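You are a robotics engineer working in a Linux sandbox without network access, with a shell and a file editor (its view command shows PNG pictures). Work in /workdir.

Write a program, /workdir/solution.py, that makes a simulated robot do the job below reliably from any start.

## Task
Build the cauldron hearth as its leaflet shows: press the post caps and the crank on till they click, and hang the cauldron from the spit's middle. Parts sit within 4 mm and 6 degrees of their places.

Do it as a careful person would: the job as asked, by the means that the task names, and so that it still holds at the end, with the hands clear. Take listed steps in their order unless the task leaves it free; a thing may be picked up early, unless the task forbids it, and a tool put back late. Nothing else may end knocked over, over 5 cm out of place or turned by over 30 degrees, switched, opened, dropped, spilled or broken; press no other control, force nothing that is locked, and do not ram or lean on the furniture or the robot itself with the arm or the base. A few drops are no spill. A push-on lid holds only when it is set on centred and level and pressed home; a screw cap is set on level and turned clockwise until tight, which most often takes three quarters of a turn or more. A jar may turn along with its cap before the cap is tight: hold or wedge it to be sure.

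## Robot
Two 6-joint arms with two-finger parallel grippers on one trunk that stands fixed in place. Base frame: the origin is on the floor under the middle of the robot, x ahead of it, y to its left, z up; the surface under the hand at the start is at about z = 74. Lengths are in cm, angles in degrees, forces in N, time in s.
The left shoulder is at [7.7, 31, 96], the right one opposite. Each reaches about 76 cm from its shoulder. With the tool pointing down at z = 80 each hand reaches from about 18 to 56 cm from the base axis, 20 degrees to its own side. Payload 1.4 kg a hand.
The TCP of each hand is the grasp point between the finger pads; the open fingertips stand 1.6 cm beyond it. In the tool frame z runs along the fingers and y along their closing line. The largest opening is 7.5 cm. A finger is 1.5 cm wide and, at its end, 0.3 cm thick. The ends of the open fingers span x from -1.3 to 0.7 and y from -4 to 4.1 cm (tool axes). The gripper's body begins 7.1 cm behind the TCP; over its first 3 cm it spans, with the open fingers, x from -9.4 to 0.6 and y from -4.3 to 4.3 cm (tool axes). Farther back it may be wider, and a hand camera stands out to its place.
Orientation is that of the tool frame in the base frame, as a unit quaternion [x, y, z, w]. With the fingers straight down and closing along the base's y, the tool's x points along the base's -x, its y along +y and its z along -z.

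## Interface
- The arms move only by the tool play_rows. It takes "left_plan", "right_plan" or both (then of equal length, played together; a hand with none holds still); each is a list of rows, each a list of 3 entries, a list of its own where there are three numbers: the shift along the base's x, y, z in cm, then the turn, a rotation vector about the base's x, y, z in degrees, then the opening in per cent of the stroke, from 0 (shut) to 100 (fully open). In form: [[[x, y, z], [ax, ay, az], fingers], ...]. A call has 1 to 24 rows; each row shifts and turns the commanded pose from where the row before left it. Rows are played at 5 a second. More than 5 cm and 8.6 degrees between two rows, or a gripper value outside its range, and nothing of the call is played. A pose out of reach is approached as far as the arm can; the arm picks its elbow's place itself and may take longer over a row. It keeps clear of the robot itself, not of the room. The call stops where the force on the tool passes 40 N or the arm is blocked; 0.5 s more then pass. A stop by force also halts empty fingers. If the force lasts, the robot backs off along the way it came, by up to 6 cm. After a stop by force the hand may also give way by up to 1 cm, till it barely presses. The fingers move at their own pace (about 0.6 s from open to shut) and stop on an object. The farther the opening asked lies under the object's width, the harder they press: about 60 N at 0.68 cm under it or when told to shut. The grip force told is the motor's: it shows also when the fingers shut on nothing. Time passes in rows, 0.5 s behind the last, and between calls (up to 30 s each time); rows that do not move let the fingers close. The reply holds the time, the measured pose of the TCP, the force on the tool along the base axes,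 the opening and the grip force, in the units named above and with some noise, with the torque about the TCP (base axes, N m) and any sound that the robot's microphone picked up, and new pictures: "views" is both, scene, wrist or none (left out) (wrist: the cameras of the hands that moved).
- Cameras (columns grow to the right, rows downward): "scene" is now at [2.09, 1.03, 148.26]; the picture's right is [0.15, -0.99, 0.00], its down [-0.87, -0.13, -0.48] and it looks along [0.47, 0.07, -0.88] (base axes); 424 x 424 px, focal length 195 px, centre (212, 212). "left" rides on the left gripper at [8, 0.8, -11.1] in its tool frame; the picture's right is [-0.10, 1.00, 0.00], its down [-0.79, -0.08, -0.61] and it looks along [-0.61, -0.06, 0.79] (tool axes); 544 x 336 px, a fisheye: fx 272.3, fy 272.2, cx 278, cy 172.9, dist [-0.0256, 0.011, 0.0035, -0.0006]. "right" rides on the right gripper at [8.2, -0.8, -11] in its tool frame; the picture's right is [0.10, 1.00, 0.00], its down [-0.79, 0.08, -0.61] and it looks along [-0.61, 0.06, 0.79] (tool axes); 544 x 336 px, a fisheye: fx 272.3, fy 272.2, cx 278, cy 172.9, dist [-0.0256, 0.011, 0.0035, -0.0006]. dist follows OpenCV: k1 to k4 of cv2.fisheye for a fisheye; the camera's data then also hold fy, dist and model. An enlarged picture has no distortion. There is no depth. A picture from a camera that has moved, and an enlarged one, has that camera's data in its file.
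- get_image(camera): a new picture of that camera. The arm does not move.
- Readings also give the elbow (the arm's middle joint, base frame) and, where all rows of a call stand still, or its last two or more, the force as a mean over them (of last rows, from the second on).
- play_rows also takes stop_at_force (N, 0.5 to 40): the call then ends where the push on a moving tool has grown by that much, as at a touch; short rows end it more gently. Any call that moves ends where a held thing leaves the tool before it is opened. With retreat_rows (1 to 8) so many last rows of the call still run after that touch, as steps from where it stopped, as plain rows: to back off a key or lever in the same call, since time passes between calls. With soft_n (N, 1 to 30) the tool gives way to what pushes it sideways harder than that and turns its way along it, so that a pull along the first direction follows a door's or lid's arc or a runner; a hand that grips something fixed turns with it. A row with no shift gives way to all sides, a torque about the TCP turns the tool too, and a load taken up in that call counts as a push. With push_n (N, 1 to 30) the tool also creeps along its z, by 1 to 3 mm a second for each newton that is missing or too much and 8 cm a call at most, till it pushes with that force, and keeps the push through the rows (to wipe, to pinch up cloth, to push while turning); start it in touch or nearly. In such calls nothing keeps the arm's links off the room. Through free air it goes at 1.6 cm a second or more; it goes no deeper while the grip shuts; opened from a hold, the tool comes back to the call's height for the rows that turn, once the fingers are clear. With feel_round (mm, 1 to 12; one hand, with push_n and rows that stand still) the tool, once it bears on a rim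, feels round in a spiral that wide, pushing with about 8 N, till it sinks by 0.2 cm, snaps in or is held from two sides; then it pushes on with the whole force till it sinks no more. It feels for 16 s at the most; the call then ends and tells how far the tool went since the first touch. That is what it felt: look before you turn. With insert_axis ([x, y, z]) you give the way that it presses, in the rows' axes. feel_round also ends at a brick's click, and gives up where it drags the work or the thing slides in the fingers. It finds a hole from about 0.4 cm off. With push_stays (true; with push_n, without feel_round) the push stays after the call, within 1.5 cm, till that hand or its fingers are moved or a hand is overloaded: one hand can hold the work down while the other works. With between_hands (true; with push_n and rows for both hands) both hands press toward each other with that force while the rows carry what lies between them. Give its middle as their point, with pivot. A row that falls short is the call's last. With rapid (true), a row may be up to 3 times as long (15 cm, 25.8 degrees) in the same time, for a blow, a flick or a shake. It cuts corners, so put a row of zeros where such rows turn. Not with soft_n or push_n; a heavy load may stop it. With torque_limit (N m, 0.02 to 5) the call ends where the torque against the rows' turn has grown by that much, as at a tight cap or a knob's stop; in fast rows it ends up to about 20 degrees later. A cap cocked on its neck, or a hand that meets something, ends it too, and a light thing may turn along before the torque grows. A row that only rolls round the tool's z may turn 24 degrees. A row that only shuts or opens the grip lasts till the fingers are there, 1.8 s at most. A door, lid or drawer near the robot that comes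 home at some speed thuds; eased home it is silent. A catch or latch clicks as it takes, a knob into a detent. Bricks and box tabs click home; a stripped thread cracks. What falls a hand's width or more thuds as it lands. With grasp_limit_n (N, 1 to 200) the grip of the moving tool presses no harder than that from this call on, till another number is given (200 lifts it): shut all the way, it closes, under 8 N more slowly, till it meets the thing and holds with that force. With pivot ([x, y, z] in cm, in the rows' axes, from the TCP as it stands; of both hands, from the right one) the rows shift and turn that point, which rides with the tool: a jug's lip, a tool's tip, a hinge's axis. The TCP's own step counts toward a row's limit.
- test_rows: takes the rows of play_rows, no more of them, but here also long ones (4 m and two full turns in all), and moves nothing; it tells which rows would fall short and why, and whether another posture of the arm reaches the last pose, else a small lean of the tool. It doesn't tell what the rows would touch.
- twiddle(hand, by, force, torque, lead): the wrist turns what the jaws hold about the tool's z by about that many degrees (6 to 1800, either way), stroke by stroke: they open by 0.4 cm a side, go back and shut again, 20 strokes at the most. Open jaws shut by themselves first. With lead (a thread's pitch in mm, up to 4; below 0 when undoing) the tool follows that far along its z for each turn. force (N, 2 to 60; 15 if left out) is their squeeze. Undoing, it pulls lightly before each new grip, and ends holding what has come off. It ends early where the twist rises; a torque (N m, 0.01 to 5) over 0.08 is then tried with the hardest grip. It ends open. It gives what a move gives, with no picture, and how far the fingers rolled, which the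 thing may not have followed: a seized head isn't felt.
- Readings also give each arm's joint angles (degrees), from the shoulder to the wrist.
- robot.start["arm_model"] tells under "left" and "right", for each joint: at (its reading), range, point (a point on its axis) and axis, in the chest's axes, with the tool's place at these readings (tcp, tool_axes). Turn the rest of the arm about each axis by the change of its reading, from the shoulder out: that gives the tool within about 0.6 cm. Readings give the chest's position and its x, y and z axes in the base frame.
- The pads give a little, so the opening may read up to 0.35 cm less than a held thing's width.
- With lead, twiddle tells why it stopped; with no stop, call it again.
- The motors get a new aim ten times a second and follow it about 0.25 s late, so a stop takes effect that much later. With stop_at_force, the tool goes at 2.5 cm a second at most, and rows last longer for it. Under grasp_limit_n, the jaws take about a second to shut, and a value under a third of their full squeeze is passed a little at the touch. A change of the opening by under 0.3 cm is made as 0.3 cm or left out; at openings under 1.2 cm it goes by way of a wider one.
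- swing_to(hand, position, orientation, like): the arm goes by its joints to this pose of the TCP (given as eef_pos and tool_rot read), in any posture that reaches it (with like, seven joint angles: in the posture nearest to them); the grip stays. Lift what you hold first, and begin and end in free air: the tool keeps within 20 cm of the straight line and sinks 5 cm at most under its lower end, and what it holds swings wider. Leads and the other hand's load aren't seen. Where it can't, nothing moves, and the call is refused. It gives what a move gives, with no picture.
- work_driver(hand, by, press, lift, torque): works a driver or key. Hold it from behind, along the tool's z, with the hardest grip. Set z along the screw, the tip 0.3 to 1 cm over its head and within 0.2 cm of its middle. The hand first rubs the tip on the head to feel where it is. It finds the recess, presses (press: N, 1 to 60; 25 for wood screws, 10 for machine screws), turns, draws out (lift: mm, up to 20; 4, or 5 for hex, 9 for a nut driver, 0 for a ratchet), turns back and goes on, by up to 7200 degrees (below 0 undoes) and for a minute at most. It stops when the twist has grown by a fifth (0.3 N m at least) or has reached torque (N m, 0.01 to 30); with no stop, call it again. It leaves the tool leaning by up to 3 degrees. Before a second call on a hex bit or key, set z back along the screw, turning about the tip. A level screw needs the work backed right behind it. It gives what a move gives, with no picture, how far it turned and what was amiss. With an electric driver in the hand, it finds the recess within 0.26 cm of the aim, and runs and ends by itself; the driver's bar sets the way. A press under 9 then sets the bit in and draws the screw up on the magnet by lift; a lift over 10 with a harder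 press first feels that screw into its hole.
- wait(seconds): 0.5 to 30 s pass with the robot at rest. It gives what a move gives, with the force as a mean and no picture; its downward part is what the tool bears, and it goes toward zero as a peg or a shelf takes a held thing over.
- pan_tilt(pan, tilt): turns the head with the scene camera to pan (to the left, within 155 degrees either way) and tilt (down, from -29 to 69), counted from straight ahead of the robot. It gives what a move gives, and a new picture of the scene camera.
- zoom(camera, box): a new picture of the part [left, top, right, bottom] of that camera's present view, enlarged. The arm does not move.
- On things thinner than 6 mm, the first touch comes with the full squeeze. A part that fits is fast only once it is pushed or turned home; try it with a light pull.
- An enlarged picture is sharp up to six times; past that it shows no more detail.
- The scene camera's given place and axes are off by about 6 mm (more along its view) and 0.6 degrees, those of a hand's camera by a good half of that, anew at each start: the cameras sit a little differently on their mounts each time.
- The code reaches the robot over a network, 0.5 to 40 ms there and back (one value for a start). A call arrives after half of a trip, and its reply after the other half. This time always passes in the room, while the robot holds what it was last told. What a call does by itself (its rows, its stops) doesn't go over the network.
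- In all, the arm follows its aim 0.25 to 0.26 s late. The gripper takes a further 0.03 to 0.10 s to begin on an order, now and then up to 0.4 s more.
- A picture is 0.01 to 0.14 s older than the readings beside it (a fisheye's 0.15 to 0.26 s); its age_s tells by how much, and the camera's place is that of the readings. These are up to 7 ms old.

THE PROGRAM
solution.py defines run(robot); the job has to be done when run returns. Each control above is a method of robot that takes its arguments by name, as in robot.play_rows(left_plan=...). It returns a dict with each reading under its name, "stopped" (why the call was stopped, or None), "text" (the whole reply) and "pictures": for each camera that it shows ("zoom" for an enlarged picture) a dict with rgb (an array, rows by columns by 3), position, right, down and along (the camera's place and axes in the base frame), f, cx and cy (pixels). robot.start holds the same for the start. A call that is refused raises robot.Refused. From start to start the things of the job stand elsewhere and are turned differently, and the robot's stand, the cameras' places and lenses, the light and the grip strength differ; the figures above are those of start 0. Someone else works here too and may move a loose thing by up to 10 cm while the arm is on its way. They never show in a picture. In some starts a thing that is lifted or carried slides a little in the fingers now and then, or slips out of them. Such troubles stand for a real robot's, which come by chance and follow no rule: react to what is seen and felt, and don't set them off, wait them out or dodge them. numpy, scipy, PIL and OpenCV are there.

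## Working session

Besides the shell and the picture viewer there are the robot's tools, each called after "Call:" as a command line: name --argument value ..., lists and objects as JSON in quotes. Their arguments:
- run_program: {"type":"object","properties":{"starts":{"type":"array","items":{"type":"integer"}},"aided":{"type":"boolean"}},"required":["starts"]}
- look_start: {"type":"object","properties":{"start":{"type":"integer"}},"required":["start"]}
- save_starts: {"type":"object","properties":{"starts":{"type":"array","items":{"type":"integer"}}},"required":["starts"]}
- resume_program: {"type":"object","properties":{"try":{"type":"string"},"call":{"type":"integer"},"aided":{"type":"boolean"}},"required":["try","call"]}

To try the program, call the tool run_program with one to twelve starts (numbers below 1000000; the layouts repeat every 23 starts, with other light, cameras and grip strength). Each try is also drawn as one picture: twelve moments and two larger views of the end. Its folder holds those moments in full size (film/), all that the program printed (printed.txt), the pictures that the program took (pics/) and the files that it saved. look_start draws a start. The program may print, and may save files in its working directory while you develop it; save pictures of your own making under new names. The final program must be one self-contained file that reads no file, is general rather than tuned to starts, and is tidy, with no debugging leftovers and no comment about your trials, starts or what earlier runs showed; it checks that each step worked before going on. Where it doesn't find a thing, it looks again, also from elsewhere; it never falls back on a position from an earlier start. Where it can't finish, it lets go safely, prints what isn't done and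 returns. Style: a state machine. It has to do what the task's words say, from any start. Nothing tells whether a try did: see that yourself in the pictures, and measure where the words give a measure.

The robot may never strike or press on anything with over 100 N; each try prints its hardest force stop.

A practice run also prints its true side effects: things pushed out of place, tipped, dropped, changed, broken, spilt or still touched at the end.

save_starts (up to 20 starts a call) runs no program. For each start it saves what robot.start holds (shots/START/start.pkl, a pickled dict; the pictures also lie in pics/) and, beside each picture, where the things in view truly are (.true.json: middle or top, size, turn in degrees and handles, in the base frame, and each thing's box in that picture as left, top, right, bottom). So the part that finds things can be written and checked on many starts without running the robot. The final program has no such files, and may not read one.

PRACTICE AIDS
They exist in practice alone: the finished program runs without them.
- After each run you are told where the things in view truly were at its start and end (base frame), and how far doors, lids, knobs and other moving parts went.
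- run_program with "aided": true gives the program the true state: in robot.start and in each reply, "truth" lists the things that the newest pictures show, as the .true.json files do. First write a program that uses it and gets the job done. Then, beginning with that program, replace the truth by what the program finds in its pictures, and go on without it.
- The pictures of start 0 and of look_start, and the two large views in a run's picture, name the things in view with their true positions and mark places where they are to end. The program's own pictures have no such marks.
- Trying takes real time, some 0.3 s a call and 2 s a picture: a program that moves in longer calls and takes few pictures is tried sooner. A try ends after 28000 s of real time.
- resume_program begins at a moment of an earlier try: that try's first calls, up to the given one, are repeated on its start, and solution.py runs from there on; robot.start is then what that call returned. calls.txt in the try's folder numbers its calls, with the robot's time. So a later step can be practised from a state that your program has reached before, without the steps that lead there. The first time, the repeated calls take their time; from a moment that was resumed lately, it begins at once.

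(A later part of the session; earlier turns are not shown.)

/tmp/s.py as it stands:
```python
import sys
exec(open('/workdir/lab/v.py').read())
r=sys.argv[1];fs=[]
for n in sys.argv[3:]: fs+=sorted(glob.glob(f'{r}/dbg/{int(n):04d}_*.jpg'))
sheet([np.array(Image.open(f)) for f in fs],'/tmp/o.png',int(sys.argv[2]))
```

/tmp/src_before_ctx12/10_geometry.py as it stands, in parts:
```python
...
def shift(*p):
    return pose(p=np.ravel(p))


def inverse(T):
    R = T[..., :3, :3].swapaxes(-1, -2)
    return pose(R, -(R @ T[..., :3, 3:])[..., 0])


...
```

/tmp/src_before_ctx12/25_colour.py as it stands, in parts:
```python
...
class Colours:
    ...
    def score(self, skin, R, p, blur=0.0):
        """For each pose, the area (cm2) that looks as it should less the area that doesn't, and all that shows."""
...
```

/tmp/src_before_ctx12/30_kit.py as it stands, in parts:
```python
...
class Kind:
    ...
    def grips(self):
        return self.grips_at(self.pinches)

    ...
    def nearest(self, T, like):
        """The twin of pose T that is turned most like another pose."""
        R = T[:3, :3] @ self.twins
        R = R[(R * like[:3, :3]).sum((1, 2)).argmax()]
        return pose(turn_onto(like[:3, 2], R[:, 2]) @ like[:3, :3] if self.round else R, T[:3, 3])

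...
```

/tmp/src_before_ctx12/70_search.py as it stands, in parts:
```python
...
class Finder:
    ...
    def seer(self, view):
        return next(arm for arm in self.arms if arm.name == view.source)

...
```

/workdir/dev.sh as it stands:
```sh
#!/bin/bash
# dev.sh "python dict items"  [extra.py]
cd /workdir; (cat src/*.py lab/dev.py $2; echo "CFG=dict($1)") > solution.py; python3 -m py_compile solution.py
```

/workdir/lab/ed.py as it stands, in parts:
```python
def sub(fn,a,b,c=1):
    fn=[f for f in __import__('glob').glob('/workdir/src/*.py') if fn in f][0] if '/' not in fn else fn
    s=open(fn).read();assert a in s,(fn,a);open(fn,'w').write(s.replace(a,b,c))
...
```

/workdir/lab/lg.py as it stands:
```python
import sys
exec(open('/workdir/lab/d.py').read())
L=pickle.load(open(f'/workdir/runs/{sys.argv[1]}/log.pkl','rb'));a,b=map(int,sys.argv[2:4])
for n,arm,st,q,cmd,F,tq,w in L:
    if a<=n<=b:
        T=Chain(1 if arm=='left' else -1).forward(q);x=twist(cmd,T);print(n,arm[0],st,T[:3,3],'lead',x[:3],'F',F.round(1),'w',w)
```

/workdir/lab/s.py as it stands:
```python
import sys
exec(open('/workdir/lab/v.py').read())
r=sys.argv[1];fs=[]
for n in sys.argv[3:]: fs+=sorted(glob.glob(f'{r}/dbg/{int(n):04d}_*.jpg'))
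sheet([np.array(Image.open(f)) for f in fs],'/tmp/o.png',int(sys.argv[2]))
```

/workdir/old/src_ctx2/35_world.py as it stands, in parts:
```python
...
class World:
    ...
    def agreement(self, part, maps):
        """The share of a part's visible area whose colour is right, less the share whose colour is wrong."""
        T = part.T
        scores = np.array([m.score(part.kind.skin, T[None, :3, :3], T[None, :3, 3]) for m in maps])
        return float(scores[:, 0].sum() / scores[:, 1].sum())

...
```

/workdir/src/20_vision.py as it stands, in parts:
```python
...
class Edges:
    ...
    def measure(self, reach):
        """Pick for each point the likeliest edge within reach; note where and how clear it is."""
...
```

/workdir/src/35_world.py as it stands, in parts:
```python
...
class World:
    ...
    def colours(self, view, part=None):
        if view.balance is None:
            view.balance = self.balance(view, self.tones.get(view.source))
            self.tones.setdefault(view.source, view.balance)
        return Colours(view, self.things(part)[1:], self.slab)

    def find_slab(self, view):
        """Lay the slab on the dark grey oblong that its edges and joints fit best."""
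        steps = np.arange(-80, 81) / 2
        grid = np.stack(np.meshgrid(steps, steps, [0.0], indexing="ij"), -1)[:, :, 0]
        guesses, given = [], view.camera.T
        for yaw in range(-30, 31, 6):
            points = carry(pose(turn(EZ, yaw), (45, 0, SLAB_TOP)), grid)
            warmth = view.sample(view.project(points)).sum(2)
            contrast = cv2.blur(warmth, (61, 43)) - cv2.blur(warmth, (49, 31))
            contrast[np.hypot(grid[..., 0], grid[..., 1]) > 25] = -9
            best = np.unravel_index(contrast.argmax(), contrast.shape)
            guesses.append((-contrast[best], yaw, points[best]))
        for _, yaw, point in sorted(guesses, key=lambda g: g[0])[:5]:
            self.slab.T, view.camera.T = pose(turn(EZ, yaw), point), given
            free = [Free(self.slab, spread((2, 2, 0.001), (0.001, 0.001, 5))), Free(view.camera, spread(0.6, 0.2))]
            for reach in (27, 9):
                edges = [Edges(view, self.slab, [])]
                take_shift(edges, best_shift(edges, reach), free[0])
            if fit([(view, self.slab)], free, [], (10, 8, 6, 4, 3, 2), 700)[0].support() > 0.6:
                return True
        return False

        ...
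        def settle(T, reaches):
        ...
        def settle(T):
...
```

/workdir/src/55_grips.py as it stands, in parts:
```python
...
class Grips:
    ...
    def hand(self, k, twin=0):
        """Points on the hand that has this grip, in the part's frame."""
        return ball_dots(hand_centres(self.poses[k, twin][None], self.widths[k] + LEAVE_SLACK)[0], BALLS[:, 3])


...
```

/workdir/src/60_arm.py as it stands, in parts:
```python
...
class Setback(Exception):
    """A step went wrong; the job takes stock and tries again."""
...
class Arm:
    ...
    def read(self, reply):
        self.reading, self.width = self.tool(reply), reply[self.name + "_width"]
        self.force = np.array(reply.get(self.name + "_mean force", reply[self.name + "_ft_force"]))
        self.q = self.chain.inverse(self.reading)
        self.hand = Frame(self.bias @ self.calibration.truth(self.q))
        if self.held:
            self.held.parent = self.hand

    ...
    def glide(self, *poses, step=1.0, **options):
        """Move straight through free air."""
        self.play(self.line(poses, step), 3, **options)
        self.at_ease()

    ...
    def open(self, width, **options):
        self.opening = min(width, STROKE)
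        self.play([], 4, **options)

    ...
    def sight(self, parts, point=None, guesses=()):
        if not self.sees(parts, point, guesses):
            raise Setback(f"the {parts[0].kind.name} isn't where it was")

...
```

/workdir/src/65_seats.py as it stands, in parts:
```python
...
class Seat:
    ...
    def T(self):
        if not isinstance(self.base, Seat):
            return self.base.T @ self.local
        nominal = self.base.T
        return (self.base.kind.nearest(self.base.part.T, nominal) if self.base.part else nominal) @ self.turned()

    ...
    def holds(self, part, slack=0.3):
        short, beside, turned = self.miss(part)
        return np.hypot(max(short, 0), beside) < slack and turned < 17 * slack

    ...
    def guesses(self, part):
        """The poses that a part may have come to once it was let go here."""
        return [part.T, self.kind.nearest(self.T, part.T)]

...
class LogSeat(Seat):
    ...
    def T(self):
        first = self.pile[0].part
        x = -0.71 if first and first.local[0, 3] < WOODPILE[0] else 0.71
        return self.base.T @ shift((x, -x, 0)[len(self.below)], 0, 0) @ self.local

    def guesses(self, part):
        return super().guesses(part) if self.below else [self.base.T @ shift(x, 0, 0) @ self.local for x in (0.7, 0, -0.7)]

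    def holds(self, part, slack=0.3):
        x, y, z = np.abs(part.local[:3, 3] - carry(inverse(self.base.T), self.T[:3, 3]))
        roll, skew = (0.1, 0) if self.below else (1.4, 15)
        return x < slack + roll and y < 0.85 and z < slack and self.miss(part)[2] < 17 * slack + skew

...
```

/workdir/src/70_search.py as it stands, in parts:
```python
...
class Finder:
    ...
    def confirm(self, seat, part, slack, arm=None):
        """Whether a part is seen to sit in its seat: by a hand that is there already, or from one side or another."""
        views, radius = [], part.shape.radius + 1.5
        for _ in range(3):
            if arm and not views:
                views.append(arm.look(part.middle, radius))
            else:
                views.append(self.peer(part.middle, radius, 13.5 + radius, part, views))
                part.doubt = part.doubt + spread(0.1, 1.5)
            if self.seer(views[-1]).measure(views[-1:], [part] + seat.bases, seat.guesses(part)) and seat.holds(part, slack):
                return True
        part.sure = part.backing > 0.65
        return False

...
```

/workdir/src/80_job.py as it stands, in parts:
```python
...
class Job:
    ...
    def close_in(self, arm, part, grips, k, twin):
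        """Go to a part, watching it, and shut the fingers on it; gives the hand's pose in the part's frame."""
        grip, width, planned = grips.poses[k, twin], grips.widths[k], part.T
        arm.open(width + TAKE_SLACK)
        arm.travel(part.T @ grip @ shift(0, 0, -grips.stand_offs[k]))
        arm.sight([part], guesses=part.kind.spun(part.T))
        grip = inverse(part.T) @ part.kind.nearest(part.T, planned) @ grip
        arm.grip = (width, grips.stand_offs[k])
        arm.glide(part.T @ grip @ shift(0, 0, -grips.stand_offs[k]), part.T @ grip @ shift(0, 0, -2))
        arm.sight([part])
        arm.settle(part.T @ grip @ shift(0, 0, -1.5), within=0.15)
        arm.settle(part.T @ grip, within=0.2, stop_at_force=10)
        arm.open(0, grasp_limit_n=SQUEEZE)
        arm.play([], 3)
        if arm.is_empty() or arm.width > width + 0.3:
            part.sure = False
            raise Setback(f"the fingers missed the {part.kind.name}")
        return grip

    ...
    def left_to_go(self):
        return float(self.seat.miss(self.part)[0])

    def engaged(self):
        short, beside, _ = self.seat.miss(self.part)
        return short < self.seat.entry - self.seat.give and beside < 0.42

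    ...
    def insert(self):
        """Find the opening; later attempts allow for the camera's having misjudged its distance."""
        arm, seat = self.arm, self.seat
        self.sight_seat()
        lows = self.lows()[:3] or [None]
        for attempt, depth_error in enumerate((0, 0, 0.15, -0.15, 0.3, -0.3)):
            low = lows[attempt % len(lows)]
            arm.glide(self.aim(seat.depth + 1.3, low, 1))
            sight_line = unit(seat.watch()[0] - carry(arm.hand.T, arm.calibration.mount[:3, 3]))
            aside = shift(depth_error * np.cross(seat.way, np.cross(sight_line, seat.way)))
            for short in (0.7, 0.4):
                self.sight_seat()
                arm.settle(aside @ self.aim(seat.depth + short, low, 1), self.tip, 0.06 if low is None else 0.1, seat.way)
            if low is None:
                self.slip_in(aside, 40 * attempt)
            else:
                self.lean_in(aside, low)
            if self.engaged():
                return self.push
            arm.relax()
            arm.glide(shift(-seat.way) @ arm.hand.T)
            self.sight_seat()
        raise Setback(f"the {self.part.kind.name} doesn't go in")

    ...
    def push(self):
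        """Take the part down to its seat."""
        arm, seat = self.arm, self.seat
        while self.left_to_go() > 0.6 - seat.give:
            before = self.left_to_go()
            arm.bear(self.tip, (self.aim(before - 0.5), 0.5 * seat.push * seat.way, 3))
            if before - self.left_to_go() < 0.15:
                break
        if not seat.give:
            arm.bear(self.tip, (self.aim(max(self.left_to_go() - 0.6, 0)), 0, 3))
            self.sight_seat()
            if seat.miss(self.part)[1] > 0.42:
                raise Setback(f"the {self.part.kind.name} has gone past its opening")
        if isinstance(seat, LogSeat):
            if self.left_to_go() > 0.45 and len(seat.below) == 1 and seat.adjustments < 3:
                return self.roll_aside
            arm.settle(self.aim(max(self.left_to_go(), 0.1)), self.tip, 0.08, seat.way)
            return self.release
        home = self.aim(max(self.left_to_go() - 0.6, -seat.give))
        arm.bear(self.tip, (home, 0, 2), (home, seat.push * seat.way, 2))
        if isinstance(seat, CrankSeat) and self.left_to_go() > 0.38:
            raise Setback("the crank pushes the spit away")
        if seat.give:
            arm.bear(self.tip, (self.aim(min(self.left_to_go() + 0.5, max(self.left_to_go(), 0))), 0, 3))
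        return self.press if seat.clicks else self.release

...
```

View /tmp/o.png

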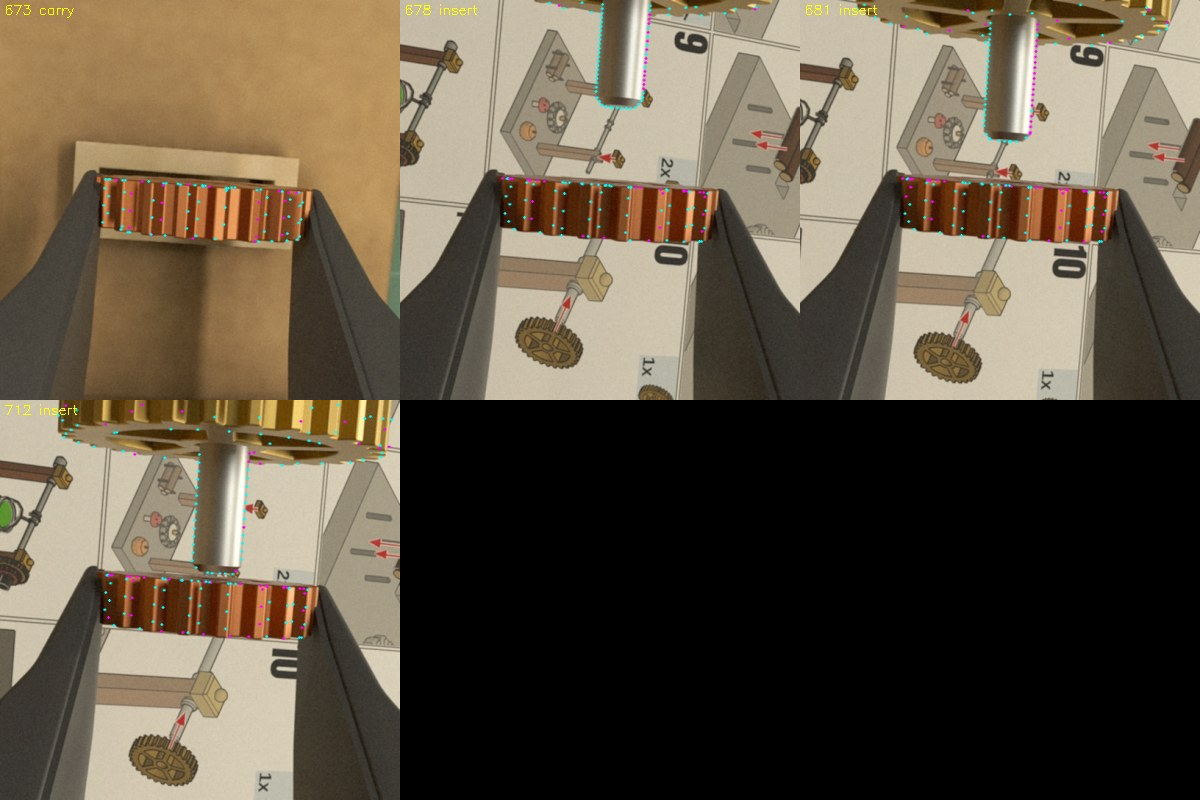

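```bash
cd /workdir && cp -r src /tmp/src_before_ctx13 && python3 - <<'E'
exec(open('lab/ed.py').read())
sub('80_','''        grip = inverse(part.T) @ part.kind.nearest(part.T, planned) @ grip
        arm.grip = (width, grips.stand_offs[k])
        arm.glide(part.T @ grip @ shift(0, 0, -grips.stand_offs[k]), part.T @ grip @ shift(0, 0, -2))
        arm.sight([part])
        arm.settle(part.T @ grip @ shift(0, 0, -1.5), within=0.15)
        arm.settle(part.T @ grip, within=0.2, stop_at_force=10)
''','''        grip = inverse(part.T) @ part.kind.nearest(part.T, planned) @ grip
        outside = part.T @ grip @ shift(0, 0, -grips.stand_offs[k])
        try:
            arm.glide(outside, part.T @ grip @ shift(0, 0, -2))
            arm.sight([part])
            arm.settle(part.T @ grip @ shift(0, 0, -1.5), within=0.15)
            arm.settle(part.T @ grip, within=0.2, stop_at_force=10)
        finally:
            arm.grip = (width, (inverse(outside) @ arm.hand.T)[2, 3])
''')
sub('80_','short < self.seat.entry - self.seat.give and','short < self.seat.entry - 1.15 * self.seat.give and')
sub('80_','(0, 0, 0.15, -0.15, 0.3, -0.3))','(0, 0, 0.15, -0.15, 0.3, -0.3, 0.45, -0.45))')
sub('80_','''        if isinstance(seat, CrankSeat) and self.left_to_go() > 0.38:
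            raise Setback("the crank pushes the spit away")
''','''        if (isinstance(seat, CrankSeat) or seat.give) and self.left_to_go() > 0.38 - seat.give / 2:
            raise Setback(f"the {self.part.kind.name} pushes the spit away")
''')
sub('70_','''            if self.seer(views[-1]).measure(views[-1:], [part] + seat.bases, seat.guesses(part)) and seat.holds(part, slack):
                return True
        part.sure = part.backing > 0.65
''','''            seen = self.seer(views[-1]).measure(views[-1:], [part] + seat.bases, seat.guesses(part))
            seen &= part.backing + 2 * self.world.agreement(part, views[-1]) > 0.75
            if seen and seat.holds(part, slack):
                return True
        part.sure = seen and part.backing > 0.65
''')
sub('35_','''    def find_slab(self''','''    def agreement(self, part, view):
        """How well, from -1 to 1, a view has the part's colours where it is thought to be."""
        area, whole = self.colours(view, part).score(part.kind.skin, part.T[None, :3, :3], part.T[None, :3, 3])
        return float(area[0] / whole[0])

    def find_slab(self''')
E
grep -n "grip\[1\]\|\.grip " src/*.py | cut -c1-160; cat release.sh doc.txt; cat src/50_space.py
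```

```text
src/60_arm.py:38:        self.held = self.other = self.grip = None
src/68_plan.py:94:    cost += space.cost(hands @ shift(0, 0, -arm.grip[1]), arm.width + LEAVE_SLACK, 0.7)
src/80_job.py:90:            arm.grip = (width, (inverse(outside) @ arm.hand.T)[2, 3])
src/80_job.py:120:            arm.grip = None
src/80_job.py:352:        arm.grip = (STROKE - TAKE_SLACK, 5)
#!/bin/bash
cd /workdir; python3 - <<'PY'
import glob,re
s=open('doc.txt').read()+'\n\n\n'.join(open(f).read().strip('\n') for f in sorted(glob.glob('src/*.py')))+'\n'
open('solution.py','w').write(s)
PY
python3 -m py_compile solution.py; wc solution.py
"""Builds the cauldron hearth in the order of its leaflet.

The head's camera finds the slab and the loose parts; each hand's camera then learns, from views of the slab,
how its arm's readings differ from the truth. Every part is found by fitting its shape to colours and edges,
taken with a grip that also suits its seat, brought there under the camera's eye, pushed home (the caps and
the crank till they click) and looked at once it is let go. Class Job is the state machine.
Lengths are in cm, angles in degrees, forces in N; poses are 4 x 4 matrices.
"""

# ---------------------------------------------------------------- keeping clear

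# The robot's base and chest, each as the x and z that it reaches to.
BODY, SHOULDER_RADIUS = ((16.5, 86.0), (7.0, 100.0)), 7.0
SPHERE = directions(20)


def ball_dots(centres, radii):
    return (centres[:, None] + radii[:, None, None] * SPHERE).reshape(-1, 3)


def body_distance(chain, points):
    x, y, z = np.moveaxis(points - chain.foot, -1, 0)
    distance = np.linalg.norm([x, y, np.maximum(z, 0)], axis=0) - SHOULDER_RADIUS
    for corner in BODY:
        distance = np.minimum(distance, np.linalg.norm(np.maximum(points[..., ::2] - corner, 0), axis=-1))
    return distance


def off_body(chain, q, opening):
    """How far the robot, by its own readings, has the hand and the wrist from its body in a stack of postures."""
    links, sizes = arm_balls(chain, q)
    centres = np.concatenate([hand_centres(chain.forward(q), opening), links[:, :-3]], 1)
    return (body_distance(chain, centres) - np.r_[BALLS[:, 3], sizes[:-3]]).min(1)


def clearance(tree, centres, radii, limit):
    """How far the nearest ball of each row keeps from the tree's points, up to a limit."""
    room = np.full(len(centres), limit, float)
    for group in (radii < 0.8, radii >= 0.8):
        if group.any() and len(centres):
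            distance = tree.query(centres[:, group], distance_upper_bound=limit + radii[group].max())[0]
            room = np.minimum(room, (distance - radii[group]).min(1))
    return room


class Space:
    """The room that the table, the things on it, the robot's body and the other arm leave to one arm.

    A plan keeps a reserve of room and reach, which a lenient space gives up."""

    def __init__(self, arm, but=(), alone=False, floor=0.0, lenient=False, also=()):
        self.arm, self.world, self.floor, self.lenient = arm, arm.world, floor, lenient
        dots = [carry(b.T, b.shape.dots) for b in [*arm.world.things(), *also] if b not in but and b is not arm.held]
        self.tree = cKDTree(np.vstack(dots if alone else dots + [arm.other.dots()]))

    def rooms(self, T, q, opening, limit, load=None):
        """How far the hand, the forearm and a load (points in the tool frame) keep from the ground,
        and how far from the things, in a stack of postures."""
        links, sizes = arm_balls(self.arm.chain, q)
        centres, radii = np.concatenate([hand_centres(T, opening), links], 1), np.r_[BALLS[:, 3], sizes]
        if load is not None:
            centres, radii = np.concatenate([centres, carry(T, load)], 1), np.r_[radii, np.full(len(load), 0.1)]
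        ground, things = (centres[..., 2] - self.world.level(centres) - radii).min(1), np.zeros(len(T))
        things[ground > -0.4] = clearance(self.tree, centres[ground > -0.4], radii, limit)
        return np.minimum([ground - self.floor, things], limit)

    def cost(self, T, opening, need, load=None):
        """What speaks against each of a stack of hand poses; infinite if out of reach or tighter than need."""
        q = self.arm.calibration.posture(T)
        spare = leeway(q)
        least_spare, least_room, least_off = (0.5, -0.25, 0.1) if self.lenient else (4, 0, 0.6)
        live = spare > least_spare
        opening = np.broadcast_to(opening, len(T))
        live[live] = off_body(self.arm.chain, q[live], opening[live]) > least_off
        room = self.rooms(T[live], q[live], opening[live], need + 1.2, load).min(0) - need
        cost = np.full(len(T), np.inf)
        cost[live] = 4 * np.exp(-np.maximum(room, 0) / 0.3) + 4 * np.exp(-spare[live] / 7)
        cost[live] += np.where(room < least_room, np.inf, 0)
        return cost

    def screened(self, eyes, point, skip):
        """Whether something stands in the line from each eye to a point, its last few centimetres aside."""
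        to = eyes - point
        steps = np.linspace(skip, np.linalg.norm(to, axis=1), 16).T
        lines = point + unit(to)[:, None] * steps[..., None]
        return (clearance(self.tree, lines, np.zeros(16), 0.9) < 0.8) | (body_distance(self.arm.chain, lines).min(1) < 1.5)

    def route(self, goal, margin):
        """Postures, one for each row, that lead from the present one to the goal; None if there are none."""
        arm, calibration, rng = self.arm, self.arm.calibration, self.world.rng
        load, opening = arm.load(), arm.width
        ends = np.array([arm.q, goal])
        places = calibration.truth(ends)
        tight = self.rooms(places, ends, opening, margin, load)[:, None]
        least_off = min(off_body(arm.chain, ends, opening).min() - 0.1, 0.5)

        def spare(q):
            T = calibration.truth(q)
            away = np.linalg.norm(T[:, None, :3, 3] - places[:, :3, 3], axis=2)
            rooms = self.rooms(T, q, opening, margin + 1.5, load)
            needs = np.minimum((tight - 0.1 - 0.2 * np.abs(tight) + 0.15 * away).min(2), margin)
            return np.minimum((rooms - needs).min(0), off_body(arm.chain, q, opening) - least_off), rooms.min(0), T

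        def leg(a, b):
            return np.linspace(a, b, int(np.abs(b - a).max() / 1.2) + 3)

        nodes = ends
        if spare(leg(*ends))[0].min() < 0:
            T = calibration.truth(np.linspace(*ends, 5))
            moves = [(back, up, pull) for back in (0, 3, 7) for up in (0, 4, 9, 16, 23) for pull in (0, 8)]
            vias = [shift(-pull, 0, up) @ U @ shift(0, 0, -back) for U in T for back, up, pull in moves]
            vias += [nudge(vias[i], rng.normal(0, (5, 5, 4, 0.4, 0.4, 0.4))) for i in rng.integers(len(vias), size=60)]
            q = calibration.posture(np.array(vias))
            q = q[leeway(q) > 1]
            q = q[np.abs(q[:, None] - ends).max(2).min(1) > 1]
            nodes = np.vstack([ends, q[spare(q)[0] > 0.2]])
        marks = np.c_[nodes / 4, calibration.truth(nodes)[:, :3, 3]]
        length, tried = np.linalg.norm(marks[:, None] - marks, axis=2) + 2, set()
        while len(tried) < 500:
            before = dijkstra(length, indices=1, return_predecessors=True)[1]
            if before[0] < 0:
                return None
            path = [0]
            while path[-1] != 1:
                path.append(before[path[-1]])
            for a, b in zip(path, path[1:]):
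                if (a, b) not in tried:
                    tried.add((a, b))
                    if spare(leg(nodes[a], nodes[b]))[0].min() < 0:
                        length[a, b] = length[b, a] = 0
                        length[[a, b]] *= 1.02
                        length[:, [a, b]] *= 1.02
                        break
            else:
                return np.vstack([self.pace(q, *spare(q)[1:]) for q in map(leg, nodes[path], nodes[path[1:]])])
        return None

    @staticmethod
    def pace(q, room, T):
        """Thin a straight leg out to rows, the shorter the less room there is; it ends with a row at rest."""
        shifts = np.linalg.norm(np.diff(T[:, :3, 3], axis=0), axis=1)
        turns = np.degrees(Rotation.from_matrix(T[1:, :3, :3] @ T[:-1, :3, :3].swapaxes(1, 2)).magnitude())
        turns = np.maximum(turns, np.abs(np.diff(q, axis=0)).max(1))
        time = np.r_[0, np.cumsum(np.maximum(shifts, turns / 2) / np.clip(room[1:], 1.0, 3.2))]
        at = np.interp(np.linspace(0, time[-1], int(time[-1]) + 2), time, np.linspace(0, 1, len(q)))
        return q[0] + np.outer(np.r_[at[1:], 1], q[-1] - q[0])
```

```bash
cd /workdir && ./dev.sh "v=0" && df -h /workdir | tail -1
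```

```text
/dev/vda        252G   45G   38G  55% /
```

Call:
run_program --starts '[58,59,60,61,62,63]' --aided true

```text
start 58: the program ran to its end; ended at 1309 s after 745 calls; force stops 0; side effects: none; picture: runs/044_start58/film.png
truly, at the start (base frame, cm): flame light middle [38.1, 24.1, 76.8], turned 6.0 degrees; fire ring middle [36.9, 44.5, 74.7], turned 144.0 degrees; forked post middle [51.1, 32.0, 83.0], turned -90.0 degrees; forked post middle [51.1, 26.2, 83.0], turned 0.0 degrees; spit bar middle [39.8, -28.0, 76.5], turned -90.0 degrees; big spit gear middle [50.3, -21.9, 77.4], turned 180.0 degrees; little spit gear middle [50.3, -16.4, 76.6], turned 180.0 degrees; hook cauldron middle [50.3, 20.0, 79.9], turned -70.0 degrees; fire log middle [29.5, 11.5, 75.6], turned 177.0 degrees; fire log middle [29.5, 2.0, 75.6], turned 177.0 degrees; fire log middle [29.5, -7.5, 75.6], turned 177.0 degrees; little pumpkin middle [32.7, -15.5, 77.2], turned -94.0 degrees; little toadstool middle [34.4, -21.6, 77.4], turned -176.0 degrees; post cap middle [57.8, 37.0, 75.1], turned 82.0 degrees; post cap middle [56.2, 12.3, 75.7], turned -133.0 degrees; spit crank middle [42.2, -19.0, 75.7], turned 0.0 degrees
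truly, at the end (base frame, cm): flame light middle [46.1, 2.0, 78.4], turned 41.0 degrees; fire ring middle [46.0, 1.9, 77.8], turned 14.0 degrees; forked post middle [46.1, -5.5, 83.6], turned -90.0 degrees; forked post middle [46.1, 9.5, 83.6], turned -91.0 degrees; spit bar middle [46.2, 1.7, 90.1], turned 0.0 degrees; big spit gear middle [46.2, -7.0, 90.0], turned -180.0 degrees; little spit gear middle [46.2, -7.9, 90.0], turned -180.0 degrees; hook cauldron middle [46.2, 2.1, 85.9], turned -90.0 degrees; fire log middle [39.7, 8.5, 77.8], turned 31.0 degrees; fire log middle [38.2, 8.5, 77.8], turned 6.0 degrees; fire log middle [38.9, 8.4, 78.9], turned 83.0 degrees; little pumpkin middle [38.9, -7.0, 77.8], turned -38.0 degrees; little toadstool middle [38.5, -1.0, 78.0], turned 149.0 degrees; post cap middle [46.1, -5.5, 91.9], turned 90.0 degrees; post cap middle [46.1, 9.5, 91.9], turned -90.0 degrees; spit crank middle [46.2, -10.4, 88.7], turned 172.0 degrees
745 the hearth is built

start 59: the program ran to its end; ended at 2067 s after 1119 calls; force stops 0; side effects: none; picture: runs/044_start59/film.png
truly, at the start (base frame, cm): flame light middle [41.6, 29.0, 76.8], turned 129.0 degrees; fire ring middle [49.3, 54.2, 74.7], turned -13.0 degrees; forked post middle [61.1, 42.0, 83.0], turned -90.0 degrees; forked post middle [61.1, 36.2, 83.0], turned 0.0 degrees; spit bar middle [49.8, -18.0, 76.5], turned -90.0 degrees; big spit gear middle [60.3, -11.9, 77.4], turned 180.0 degrees; little spit gear middle [60.3, -6.4, 76.6], turned 180.0 degrees; hook cauldron middle [55.4, 31.3, 79.9], turned -13.0 degrees; fire log middle [39.5, 21.5, 75.6], turned 177.0 degrees; fire log middle [39.5, 12.0, 75.6], turned 177.0 degrees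; fire log middle [39.5, 2.5, 75.6], turned 177.0 degrees; little pumpkin middle [42.9, -13.7, 77.2], turned -171.0 degrees; little toadstool middle [34.6, 8.7, 76.5], turned 151.0 degrees; post cap middle [34.1, 42.4, 75.6], turned 89.0 degrees; post cap middle [64.8, 38.6, 76.0], turned -178.0 degrees; spit crank middle [52.2, -9.0, 75.7], turned 0.0 degrees
truly, at the end (base frame, cm): flame light middle [56.1, 12.0, 78.4], turned 137.0 degrees; fire ring middle [56.0, 12.0, 77.8], turned -76.0 degrees; forked post middle [56.1, 4.5, 83.6], turned -90.0 degrees; forked post middle [56.1, 19.5, 83.6], turned -90.0 degrees; spit bar middle [56.2, 11.7, 90.1], turned 0.0 degrees; big spit gear middle [56.2, 3.0, 90.0], turned -180.0 degrees; little spit gear middle [56.2, 2.1, 90.0], turned -180.0 degrees; hook cauldron middle [56.2, 12.3, 85.9], turned -90.0 degrees; fire log middle [49.7, 18.6, 77.8], turned 0.0 degrees; fire log middle [48.2, 18.5, 77.8], turned 0.0 degrees; fire log middle [48.9, 18.5, 78.9], turned 178.0 degrees; little pumpkin middle [48.9, 3.0, 77.8], turned -97.0 degrees; little toadstool middle [48.5, 9.0, 78.0], turned -149.0 degrees; post cap middle [56.1, 4.5, 91.9], turned 90.0 degrees; post cap middle [56.1, 19.5, 91.9], turned -90.0 degrees; spit crank middle [56.2, -0.3, 88.7], turned 3.0 degrees
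219 setback: the log isn't where it was
680 setback: stopped in row 4 (right hand): the arm was blocked (hand on something outside); the commanded pose is now the measured one
707 setback: the fingers missed the little gear
730 setback: the fingers missed the little gear
755 setback: the fingers missed the little gear
776 setback: stopped in row 5 (right hand): the arm was blocked (hand on something outside); the commanded pose is now the measured one
784 setback: no grip suits the little gear
810 setback: the fingers missed the little gear
835 setback: the fingers missed the little gear
993 setback: the crank isn't where it was
1119 the hearth is built

start 60: the program ran to its end; ended at 2299 s after 1278 calls; force stops 0; side effects: none; picture: runs/044_start60/film.png
truly, at the start (base frame, cm): flame light middle [45.1, 22.8, 76.8], turned 126.0 degrees; fire ring middle [41.2, 47.2, 74.7], turned 80.0 degrees; forked post middle [61.1, 37.0, 83.0], turned -90.0 degrees; forked post middle [61.1, 31.2, 83.0], turned 0.0 degrees; spit bar middle [49.8, -23.0, 76.5], turned -90.0 degrees; big spit gear middle [60.3, -16.9, 77.4], turned 180.0 degrees; little spit gear middle [60.3, -11.4, 76.6], turned 180.0 degrees; hook cauldron middle [60.3, 25.0, 79.9], turned -70.0 degrees; fire log middle [39.5, 16.5, 75.6], turned 177.0 degrees; fire log middle [39.5, 7.0, 75.6], turned 177.0 degrees; fire log middle [39.5, -2.5, 75.6], turned 177.0 degrees; little pumpkin middle [51.1, -8.6, 77.2], turned 166.0 degrees; little toadstool middle [45.7, -14.9, 77.4], turned -115.0 degrees; post cap middle [45.7, 31.3, 76.0], turned 29.0 degrees; spit crank middle [52.2, -14.0, 75.7], turned 0.0 degrees; tea towel middle [64.8, -40.3, 76.0], its own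 corners [[64.1, -53.6, 74.1], [70.7, -42.1, 74.2], [59.1, -29.8, 74.1], [62.0, -48.8, 75.9]], 23% lying open
truly, at the end (base frame, cm): flame light middle [56.1, 7.1, 78.4], turned 159.0 degrees; fire ring middle [56.2, 7.1, 77.8], turned -45.0 degrees; forked post middle [56.2, -0.4, 83.6], turned -90.0 degrees; forked post middle [56.1, 14.6, 83.6], turned -90.0 degrees; spit bar middle [56.2, 6.8, 90.1], turned 19.0 degrees; big spit gear middle [56.2, -1.9, 90.0], turned 180.0 degrees; little spit gear middle [56.2, -2.8, 90.0], turned -180.0 degrees; hook cauldron middle [56.2, 7.2, 85.9], turned -89.0 degrees; fire log middle [48.2, 13.6, 77.8], turned 0.0 degrees; fire log middle [49.7, 13.6, 77.8], turned 0.0 degrees; fire log middle [48.9, 13.7, 78.9], turned 87.0 degrees; little pumpkin middle [48.9, -1.9, 77.8], turned 156.0 degrees; little toadstool middle [48.6, 4.1, 78.0], turned -106.0 degrees; post cap middle [56.2, -0.4, 91.9], turned 89.0 degrees; post cap middle [56.1, 14.6, 91.9], turned 91.0 degrees; spit crank middle [56.2, -5.2, 88.7], turned 8.0 degrees
217 setback: the log has gone past its opening
285 setback: the log has gone past its opening
341 setback: the log doesn't sit right
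365 setback: the log doesn't sit right
368 setback: the log isn't where it was
760 setback: stopped in row 5 (right hand): the arm was blocked (hand on something outside); the commanded pose is now the measured one
792 setback: stopped in row 4 (right hand): the arm was blocked (hand on something outside); the commanded pose is now the measured one
802 setback: the little gear isn't where it was
824 setback: the fingers missed the little gear
847 setback: the fingers missed the little gear
864 setback: the little gear isn't where it was
885 setback: the fingers missed the little gear
1066 setback: the little gear doesn't go in
1278 the hearth is built

start 61: the program ran to its end; ended at 1483 s after 856 calls; force stops 0; side effects: none; picture: runs/044_start61/film.png
truly, at the start (base frame, cm): flame light middle [39.2, 29.9, 76.8], turned -166.0 degrees; fire ring middle [44.4, 43.0, 75.6], turned 83.0 degrees; forked post middle [61.1, 42.0, 83.0], turned -90.0 degrees; forked post middle [61.1, 36.2, 83.0], turned 0.0 degrees; spit bar middle [49.8, -18.0, 76.5], turned -90.0 degrees; big spit gear middle [60.3, -11.9, 77.4], turned 180.0 degrees; little spit gear middle [60.3, -6.4, 76.6], turned 180.0 degrees; hook cauldron middle [55.1, 29.7, 79.9], turned 43.0 degrees; fire log middle [39.5, 21.5, 75.6], turned 178.0 degrees; fire log middle [39.5, 12.0, 75.6], turned 178.0 degrees; fire log middle [39.5, 2.5, 75.6], turned 178.0 degrees; little pumpkin middle [44.0, -6.5, 77.2], turned -123.0 degrees; little toadstool middle [37.8, -11.5, 77.4], turned -177.0 degrees; post cap middle [61.1, 48.1, 74.8], turned -102.0 degrees; post cap middle [44.4, 29.5, 76.0], turned -108.0 degrees; spit crank middle [52.2, -9.0, 75.7], turned 0.0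 degrees
truly, at the end (base frame, cm): flame light middle [56.0, 12.0, 78.4], turned 166.0 degrees; fire ring middle [56.1, 12.0, 77.8], turned 120.0 degrees; forked post middle [56.1, 4.5, 83.6], turned -90.0 degrees; forked post middle [56.1, 19.5, 83.6], turned -90.0 degrees; spit bar middle [56.0, 11.5, 90.1], turned 0.0 degrees; big spit gear middle [56.0, 2.8, 90.0], turned 180.0 degrees; little spit gear middle [56.0, 2.0, 90.0], turned 180.0 degrees; hook cauldron middle [56.0, 12.1, 85.9], turned -90.0 degrees; fire log middle [49.6, 18.5, 77.8], turned 0.0 degrees; fire log middle [48.1, 18.6, 77.8], turned 0.0 degrees; fire log middle [48.9, 18.5, 78.9], turned 178.0 degrees; little pumpkin middle [48.9, 3.0, 77.8], turned -110.0 degrees; little toadstool middle [48.5, 9.0, 78.0], turned -165.0 degrees; post cap middle [56.1, 4.5, 91.9], turned -90.0 degrees; post cap middle [56.1, 19.5, 91.9], turned -90.0 degrees; spit crank middle [56.0, -0.5, 88.7], turned 2.0 degrees
330 setback: the fingers missed the little gear
564 setback: the cap hasn't clicked
856 the hearth is built

start 62: the program ran to its end; ended at 1468 s after 875 calls; force stops 0; side effects: none; picture: runs/044_start62/film.png
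truly, at the start (base frame, cm): flame light middle [38.3, 15.6, 76.8], turned 180.0 degrees; fire ring middle [46.2, 36.6, 74.7], turned 179.0 degrees; forked post middle [56.1, 27.0, 83.0], turned -90.0 degrees; forked post middle [56.1, 21.2, 83.0], turned 0.0 degrees; spit bar middle [44.8, -33.0, 76.5], turned -90.0 degrees; big spit gear middle [55.3, -26.9, 77.4], turned 180.0 degrees; little spit gear middle [55.3, -21.4, 76.6], turned 180.0 degrees; hook cauldron middle [41.6, 21.5, 79.9], turned 92.0 degrees; fire log middle [34.5, 6.5, 75.6], turned 177.0 degrees; fire log middle [34.5, -3.0, 75.6], turned 177.0 degrees; fire log middle [34.5, -12.5, 75.6], turned 177.0 degrees; little pumpkin middle [41.3, -22.4, 77.2], turned 66.0 degrees; little toadstool middle [38.1, -28.5, 77.4], turned -10.0 degrees; post cap middle [32.7, 34.5, 75.1], turned -2.0 degrees; post cap middle [58.9, -3.2, 76.0], turned -25.0 degrees; spit crank middle [47.2, -24.0, 75.7], turned 0.0 degrees
truly, at the end (base frame, cm): flame light middle [51.0, -3.0, 78.4], turned 118.0 degrees; fire ring middle [51.0, -3.0, 77.8], turned -150.0 degrees; forked post middle [51.1, -10.5, 83.6], turned -90.0 degrees; forked post middle [51.1, 4.5, 83.6], turned -90.0 degrees; spit bar middle [51.1, -3.3, 90.1], turned 0.0 degrees; big spit gear middle [51.2, -12.0, 90.0], turned -180.0 degrees; little spit gear middle [51.1, -12.8, 90.0], turned -180.0 degrees; hook cauldron middle [51.1, -2.9, 85.9], turned -90.0 degrees; fire log middle [44.6, 3.5, 77.8], turned 115.0 degrees; fire log middle [43.1, 3.5, 77.8], turned 0.0 degrees; fire log middle [43.9, 3.6, 78.9], turned 178.0 degrees; little pumpkin middle [43.9, -12.0, 77.8], turned 38.0 degrees; little toadstool middle [43.5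, -6.0, 78.0], turned 74.0 degrees; post cap middle [51.1, -10.5, 91.9], turned -90.0 degrees; post cap middle [51.1, 4.5, 91.9], turned 90.0 degrees; spit crank middle [51.2, -15.4, 88.7], turned 6.0 degrees
875 the hearth is built

start 63: the program ran to its end; ended at 1449 s after 847 calls; force stops 0; side effects: none; picture: runs/044_start63/film.png
truly, at the start (base frame, cm): flame light middle [54.6, 2.7, 76.8], turned -29.0 degrees; fire ring middle [43.4, 27.4, 75.2], turned 138.0 degrees; forked post middle [51.1, 22.0, 83.0], turned -90.0 degrees; forked post middle [51.1, 16.2, 83.0], turned 0.0 degrees; spit bar middle [39.8, -38.0, 76.5], turned -90.0 degrees; big spit gear middle [50.3, -31.9, 77.4], turned 180.0 degrees; little spit gear middle [50.3, -26.4, 76.6], turned 180.0 degrees; hook cauldron middle [50.3, 10.0, 79.9], turned -70.0 degrees; fire log middle [29.5, 1.5, 75.6], turned 178.0 degrees; fire log middle [29.5, -8.0, 75.6], turned 178.0 degrees; fire log middle [29.5, -17.5, 75.6], turned 178.0 degrees; little pumpkin middle [24.7, -20.9, 76.3], turned -64.0 degrees; little toadstool middle [35.0, -26.6, 77.4], turned -22.0 degrees; post cap middle [54.0, 29.5, 75.1], turned 70.0 degrees; post cap middle [24.5, 3.6, 75.8], turned -132.0 degrees; spit crank middle [42.2, -29.0, 75.7], turned 0.0 degrees
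truly, at the end (base frame, cm): flame light middle [46.1, -8.0, 78.4], turned -42.0 degrees; fire ring middle [46.1, -8.1, 77.8], turned -179.0 degrees; forked post middle [46.1, -15.5, 83.6], turned -90.0 degrees; forked post middle [46.1, -0.5, 83.6], turned -90.0 degrees; spit bar middle [46.1, -8.4, 90.1], turned 131.0 degrees; big spit gear middle [46.2, -17.0, 90.0], turned -180.0 degrees; little spit gear middle [46.2, -17.9, 90.0], turned -180.0 degrees; hook cauldron middle [46.2, -8.0, 85.9], turned -90.0 degrees; fire log middle [39.6, -1.5, 77.8], turned 1.0 degrees; fire log middle [38.2, -1.4, 77.8], turned 0.0 degrees; fire log middle [38.9, -1.5, 78.9], turned 113.0 degrees; little pumpkin middle [38.9, -17.0, 77.8], turned -157.0 degrees; little toadstool middle [38.5, -11.0, 78.0], turned -45.0 degrees; post cap middle [46.1, -15.5, 91.9], turned 91.0 degrees; post cap middle [46.1, -0.5, 91.9], turned -91.0 degrees; spit crank middle [46.2, -20.4, 88.7], turned 173.0 degrees
485 setback: the cap hasn't clicked
651 setback: the crank isn't where it was
847 the hearth is built
```

```bash
cd /workdir; awk '$1>=668 && $1<=870' runs/044_start59/full.txt | grep -v " at \[\| see post\| - \(choose\|recover\)" | cut -c1-140; python3 lab/lg.py 044_start59 676 682;  python3 lab/lg.py 044_start59 700 708
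```

```text
668 see crank [0. 0.88] h 0.00 p 0.01 0.1 e [-0.27 -0.23 -0.09] tilt 90.1/90 ray 1.2%
673 - set_down 26s
673 plan little gear right w 3.43 pad [-0.3 0. 0.6] z [0. 0.6 -0.8] off 3.00
676 see little gear [0. 0.51] h 0.15 p 0.08 1.1 e [0.05 0.12 0.05] tilt 90.6/90 ray -0.1%
678 see little gear [0. 0.52] h 0.13 p 0.07 0.3 e [0.11 0.11 0.09] tilt 90.8/90 ray -0.4%
680 > stopped in row 4 (right hand): the arm was blocked (hand on something outside); the commanded pose is now the measured one
680 setback: stopped in row 4 (right hand): the arm was blocked (hand on something outside); the commanded pose is now the measured one
689 plan little gear right w 3.43 pad [0. 0. 0.4] z [0. 0.9 -0.5] off 3.00
693 see little gear [0.44 0.89] h 0.09 p 0.09 0.7 e [-0.02 -0.01 0.06] tilt 90.1/90 ray -0.1%
695 see little gear [0.83 0.88] h 0.07 p 0.03 0.2 e [-0.05 -0.02 0.05] tilt 90.0/90 ray -0.1%
707 setback: the fingers missed the little gear
720 inspect little gear True [0.09 0.9] [60.3 -6.7 76.6] e [-0.09 -0.21 -0.13] tilt 90.4/90 ray 0.2%
720 plan little gear right w 3.43 pad [0.2 0. 0.7] z [0. 0.9 -0.5] off 3.00
723 see little gear [0. 0.89] h 0.02 p 0.02 0.2 e [0.01 -0.32 -0.1] tilt 89.8/90 ray -1.8%
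725 see little gear [0.89 0.87] h 0.22 p 0.13 0.1 e [0.01 -0.25 0.01] tilt 89.9/90 ray -1.5%
730 setback: the fingers missed the little gear
743 inspect little gear True [0.11 0.92] [60.3 -6.7 76.6] e [-0.12 -0.15 -0.15] tilt 90.1/90 ray 0.1%
743 plan little gear right w 3.43 pad [0.3 0. 0.2] z [0. 0.6 -0.8] off 4.50
747 see little gear [0. 0.92] h 0.01 p 0.00 0.2 e [-0.04 -0.35 -0.12] tilt 90.5/90 ray 0.3%
749 see little gear [0. 0.95] h 0.22 p 0.09 0.1 e [-0.05 -0.27 -0.12] tilt 90.5/90 ray 0.5%
755 setback: the fingers missed the little gear
768 inspect little gear True [0.13 0.88] [60.2 -6.7 76.5] e [-0.21 -0.16 -0.21] tilt 90.8/90 ray 0.1%
768 plan little gear right w 3.43 pad [-0.3 0. 0.6] z [0. 0.6 -0.8] off 3.00
772 see little gear [0. 0.75] h 0.05 p 0.04 0.5 e [0.15 -0.21 -0.3] tilt 90.2/90 ray 1.5%
774 see little gear [0. 0.76] h 0.28 p 0.14 0.1 e [0.25 -0.12 -0.31] tilt 90.2/90 ray 1.8%
776 > stopped in row 5 (right hand): the arm was blocked (hand on something outside); the commanded pose is now the measured one
776 setback: stopped in row 5 (right hand): the arm was blocked (hand on something outside); the commanded pose is now the measured one
784 setback: no grip suits the little gear
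793 inspect little gear True [0.09 0.88] [60.4 -6.8 76.5] e [-0.05 -0.24 -0.14] tilt 91.1/90 ray 0.3%
793 plan little gear right w 3.43 pad [-0.3 0. -0.2] z [0. 0.6 -0.8] off 3.00
796 see little gear [0.95 0.88] h 0.33 p 0.26 2.9 e [0.02 -0.15 0.07] tilt 90.4/90 ray -1.0%
798 see little gear [0.91 0.87] h 0.28 p 0.03 0.2 e [0.02 -0.12 0.06] tilt 90.3/90 ray -0.8%
810 setback: the fingers missed the little gear
823 inspect little gear True [0.07 0.89] [60.3 -6.7 76.5] e [-0.13 -0.17 -0.09] tilt 90.2/90 ray 0.1%
823 plan little gear right w 3.43 pad [0.3 0. 0.2] z [0. 0.6 -0.8] off 4.50
827 see little gear [0. 0.94] h 0.03 p 0.02 0.1 e [-0.05 -0.37 -0.07] tilt 90.6/90 ray -0.1%
829 see little gear [0. 0.94] h 0.18 p 0.07 0.2 e [-0.06 -0.3 -0.09] tilt 90.4/90 ray 0.2%
835 setback: the fingers missed the little gear
848 inspect little gear True [0.14 0.87] [60.2 -6.7 76.5] e [-0.21 -0.23 -0.19] tilt 90.2/90 ray 0.2%
848 plan little gear right w 3.43 pad [-0.3 0. 0.6] z [0. 0.6 -0.8] off 3.00
852 see little gear [0. 0.93] h 0.04 p 0.03 0.1 e [0.01 -0.36 -0.14] tilt 90.4/90 ray 0.4%
854 see little gear [0. 0.95] h 0.22 p 0.09 0.0 e [0.02 -0.27 -0.13] tilt 90.4/90 ray 0.4%
860 - pick 20s
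861 see little gear [0. 0.89] h 0.08 p 0.03 0.3 e [0.5 -0.19 -0.05] tilt 90.8/90 ray 0.3%
863 - carry 5s
864 see little gear [0. 0.93 0.97 0. ] h 0.15 p 0.02 0.1 e [0.23 -0.03 0.05] tilt 90.5/90 ray 1.4%
866 see little gear [0. 0.93 0.89 0.97] h 0.11 p 0.01 0.2 e [0.13 0.1 0. ] tilt 90.3/90 ray 0.9%
0 677 r pick [60.75 -8.98 80.01] lead [0.06 -0.12 0.86] F [-1.3 -0.4 -0.6] w 4.86
0 679 r pick [60.14 -8.91 79.88] lead [0.71 -0. 0.5] F [-11. -0.7 4.5] w 4.83
0 680 r pick [59.87 -8.93 79.22] lead [0.96 0.02 0.66] F [-36.8 -2.5 13.4] w 4.86
0 681 r recover [60. -8.86 79.85] lead [-0.27 -0.18 -1.07] F [2.9 0.1 -0.4] w 4.86
0 682 r recover [60.04 -8.87 79.89] lead [-0.31 -0.17 -1.11] F [4.1 -0. 0.7] w 5.27
0 700 r pick [60.25 -7.73 78.75] lead [0.03 -0.36 -0.19] F [-1.5 -0.9 1.3] w 4.86
0 701 r pick [60.27 -7.74 78.68] lead [-0.01 -0.39 -0.31] F [-3.1 -0.1 1.1] w 4.86
0 702 r pick [60.32 -7.76 78.66] lead [-0.13 -0.41 -0.42] F [2. -0.9 3.1] w 4.86
0 703 r pick [60.32 -7.73 78.66] lead [-0.06 -0.41 -0.13] F [0.3 -0.7 2.5] w 4.86
0 704 r pick [60.32 -7.79 78.67] lead [0.03 -0.37 0.14] F [2.1 -1.1 3.6] w 4.89
0 705 r pick [60.28 -7.74 78.57] lead [-0.16 -0.41 -0.39] F [0.1 -0.8 3.3] w 4.86
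0 706 r pick [60.21 -7.75 78.55] lead [-0.08 -0.41 -0.39] F [-0.2 -0.6 3.8] w 4.56
0 707 r pick [60.21 -7.75 78.55] lead [-0.08 -0.41 -0.39] F [0.9 -0.1 3.8] w 4.56
0 708 r recover [60.19 -7.76 78.53] lead [-0.08 -0.41 -0.3] F [-4.1 -0.3 3.6] w 4.56
```

```bash
cd /workdir && cat src/45_hand.py; python3 lab/s.py runs/044_start59 3 $(grep "see little" runs/044_start59/full.txt | awk '$1>660{print $1}' | head -6)
```

```text
# ---------------------------------------------------------------- the shape of the hand

STROKE = 7.5
# Sections of a finger in the tool frame: z, the x of its slanted back, its thickness.
FINGER = np.array([(1.6, -0.5, 0.3), (-0.9, -3.0, 0.7), (-3.1, -5.2, 1.7), (-4.7, -7.5, 2.5), (-5.3, -9.6, 2.6),
                   (-6.4, -9.6, 2.6)])
FINGER_FRONT = 0.65


def finger_shape(side):
    rows = [[(x, side * y, z) for x in (FINGER_FRONT, back) for y in (0, thick)] for z, back, thick in FINGER]
    return Shape([Solid(np.array(a + b), "black") for a, b in zip(rows, rows[1:])])


def palm_shape():
    return Shape([box((-9.4, 0.9), (-4.4, 4.4), (-8.8, -6.4), "black"),
                  rod((-4.4, 0, -8.8), (-4.4, 0, -19), 3.2, "black", 8), rod((0, 0, -10), (7, 0, -13), 1.0, "black", 6)])


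def hand_balls():
    """Balls that fill the shut hand: x, y, z, radius, and the share of the opening by which each moves."""
    balls, z = [], FINGER[0, 0] - 0.15
    while z > FINGER[-1, 0]:
        back, thick = (np.interp(-z, -FINGER[:, 0], FINGER[:, k]) for k in (1, 2))
        r = thick / 2
        pitch = max(0.4, 1.3 * r)
        balls += [(x, side * r, z, r, side / 2) for side in (1, -1)
                  for x in np.linspace(back + r, FINGER_FRONT - r, int((FINGER_FRONT - back) / pitch) + 1)]
        z -= pitch
    balls += [(x, y, -7.6, 1.6, 0) for x in np.linspace(-8.4, -0.4, 5) for y in np.linspace(-3.4, 3.4, 4)]
    balls += [(-4.4, 0, z, 3.3, 0) for z in (-10.5, -13, -15.5)] + [(-8.3, 0, -10, 2.2, 0)]
    balls += [(8.6, y, -11.9, 2.0, 0) for y in (-0.8, 0.8)] + [(x, 0, -10 - x / 3, 1.6, 0) for x in (1, 3.5, 6)]
    return np.array(balls)


BALLS = hand_balls()
PIECES = finger_shape(1), finger_shape(-1), palm_shape()


def hand_centres(T, opening):
    """Where the hand's balls lie in a stack of poses, each with its own opening."""
    return carry(T, BALLS[:, :3]) + (BALLS[:, 4] * np.reshape(opening, (-1, 1)))[..., None] * T[:, None, :3, 1]


def arm_balls(chain, q):
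    """Centres and radii of balls that cover the wrist and the forearm in a stack of postures."""
    points, axes, _ = chain.links(q)
    elbow, knuckle, wrist = points[:, 2], points[:, 3], points[:, 4]
    centres = [wrist + k * axes[:, 4] for k in (-7, -3.5, 0, 3.5, 7)]
    centres += [(wrist + knuckle) / 2] + [knuckle + t * (elbow - knuckle) for t in (0, 0.2, 0.4, 0.6)]
    return np.stack(centres, 1), np.array([3.8] * 5 + [5.5] * 5)
```

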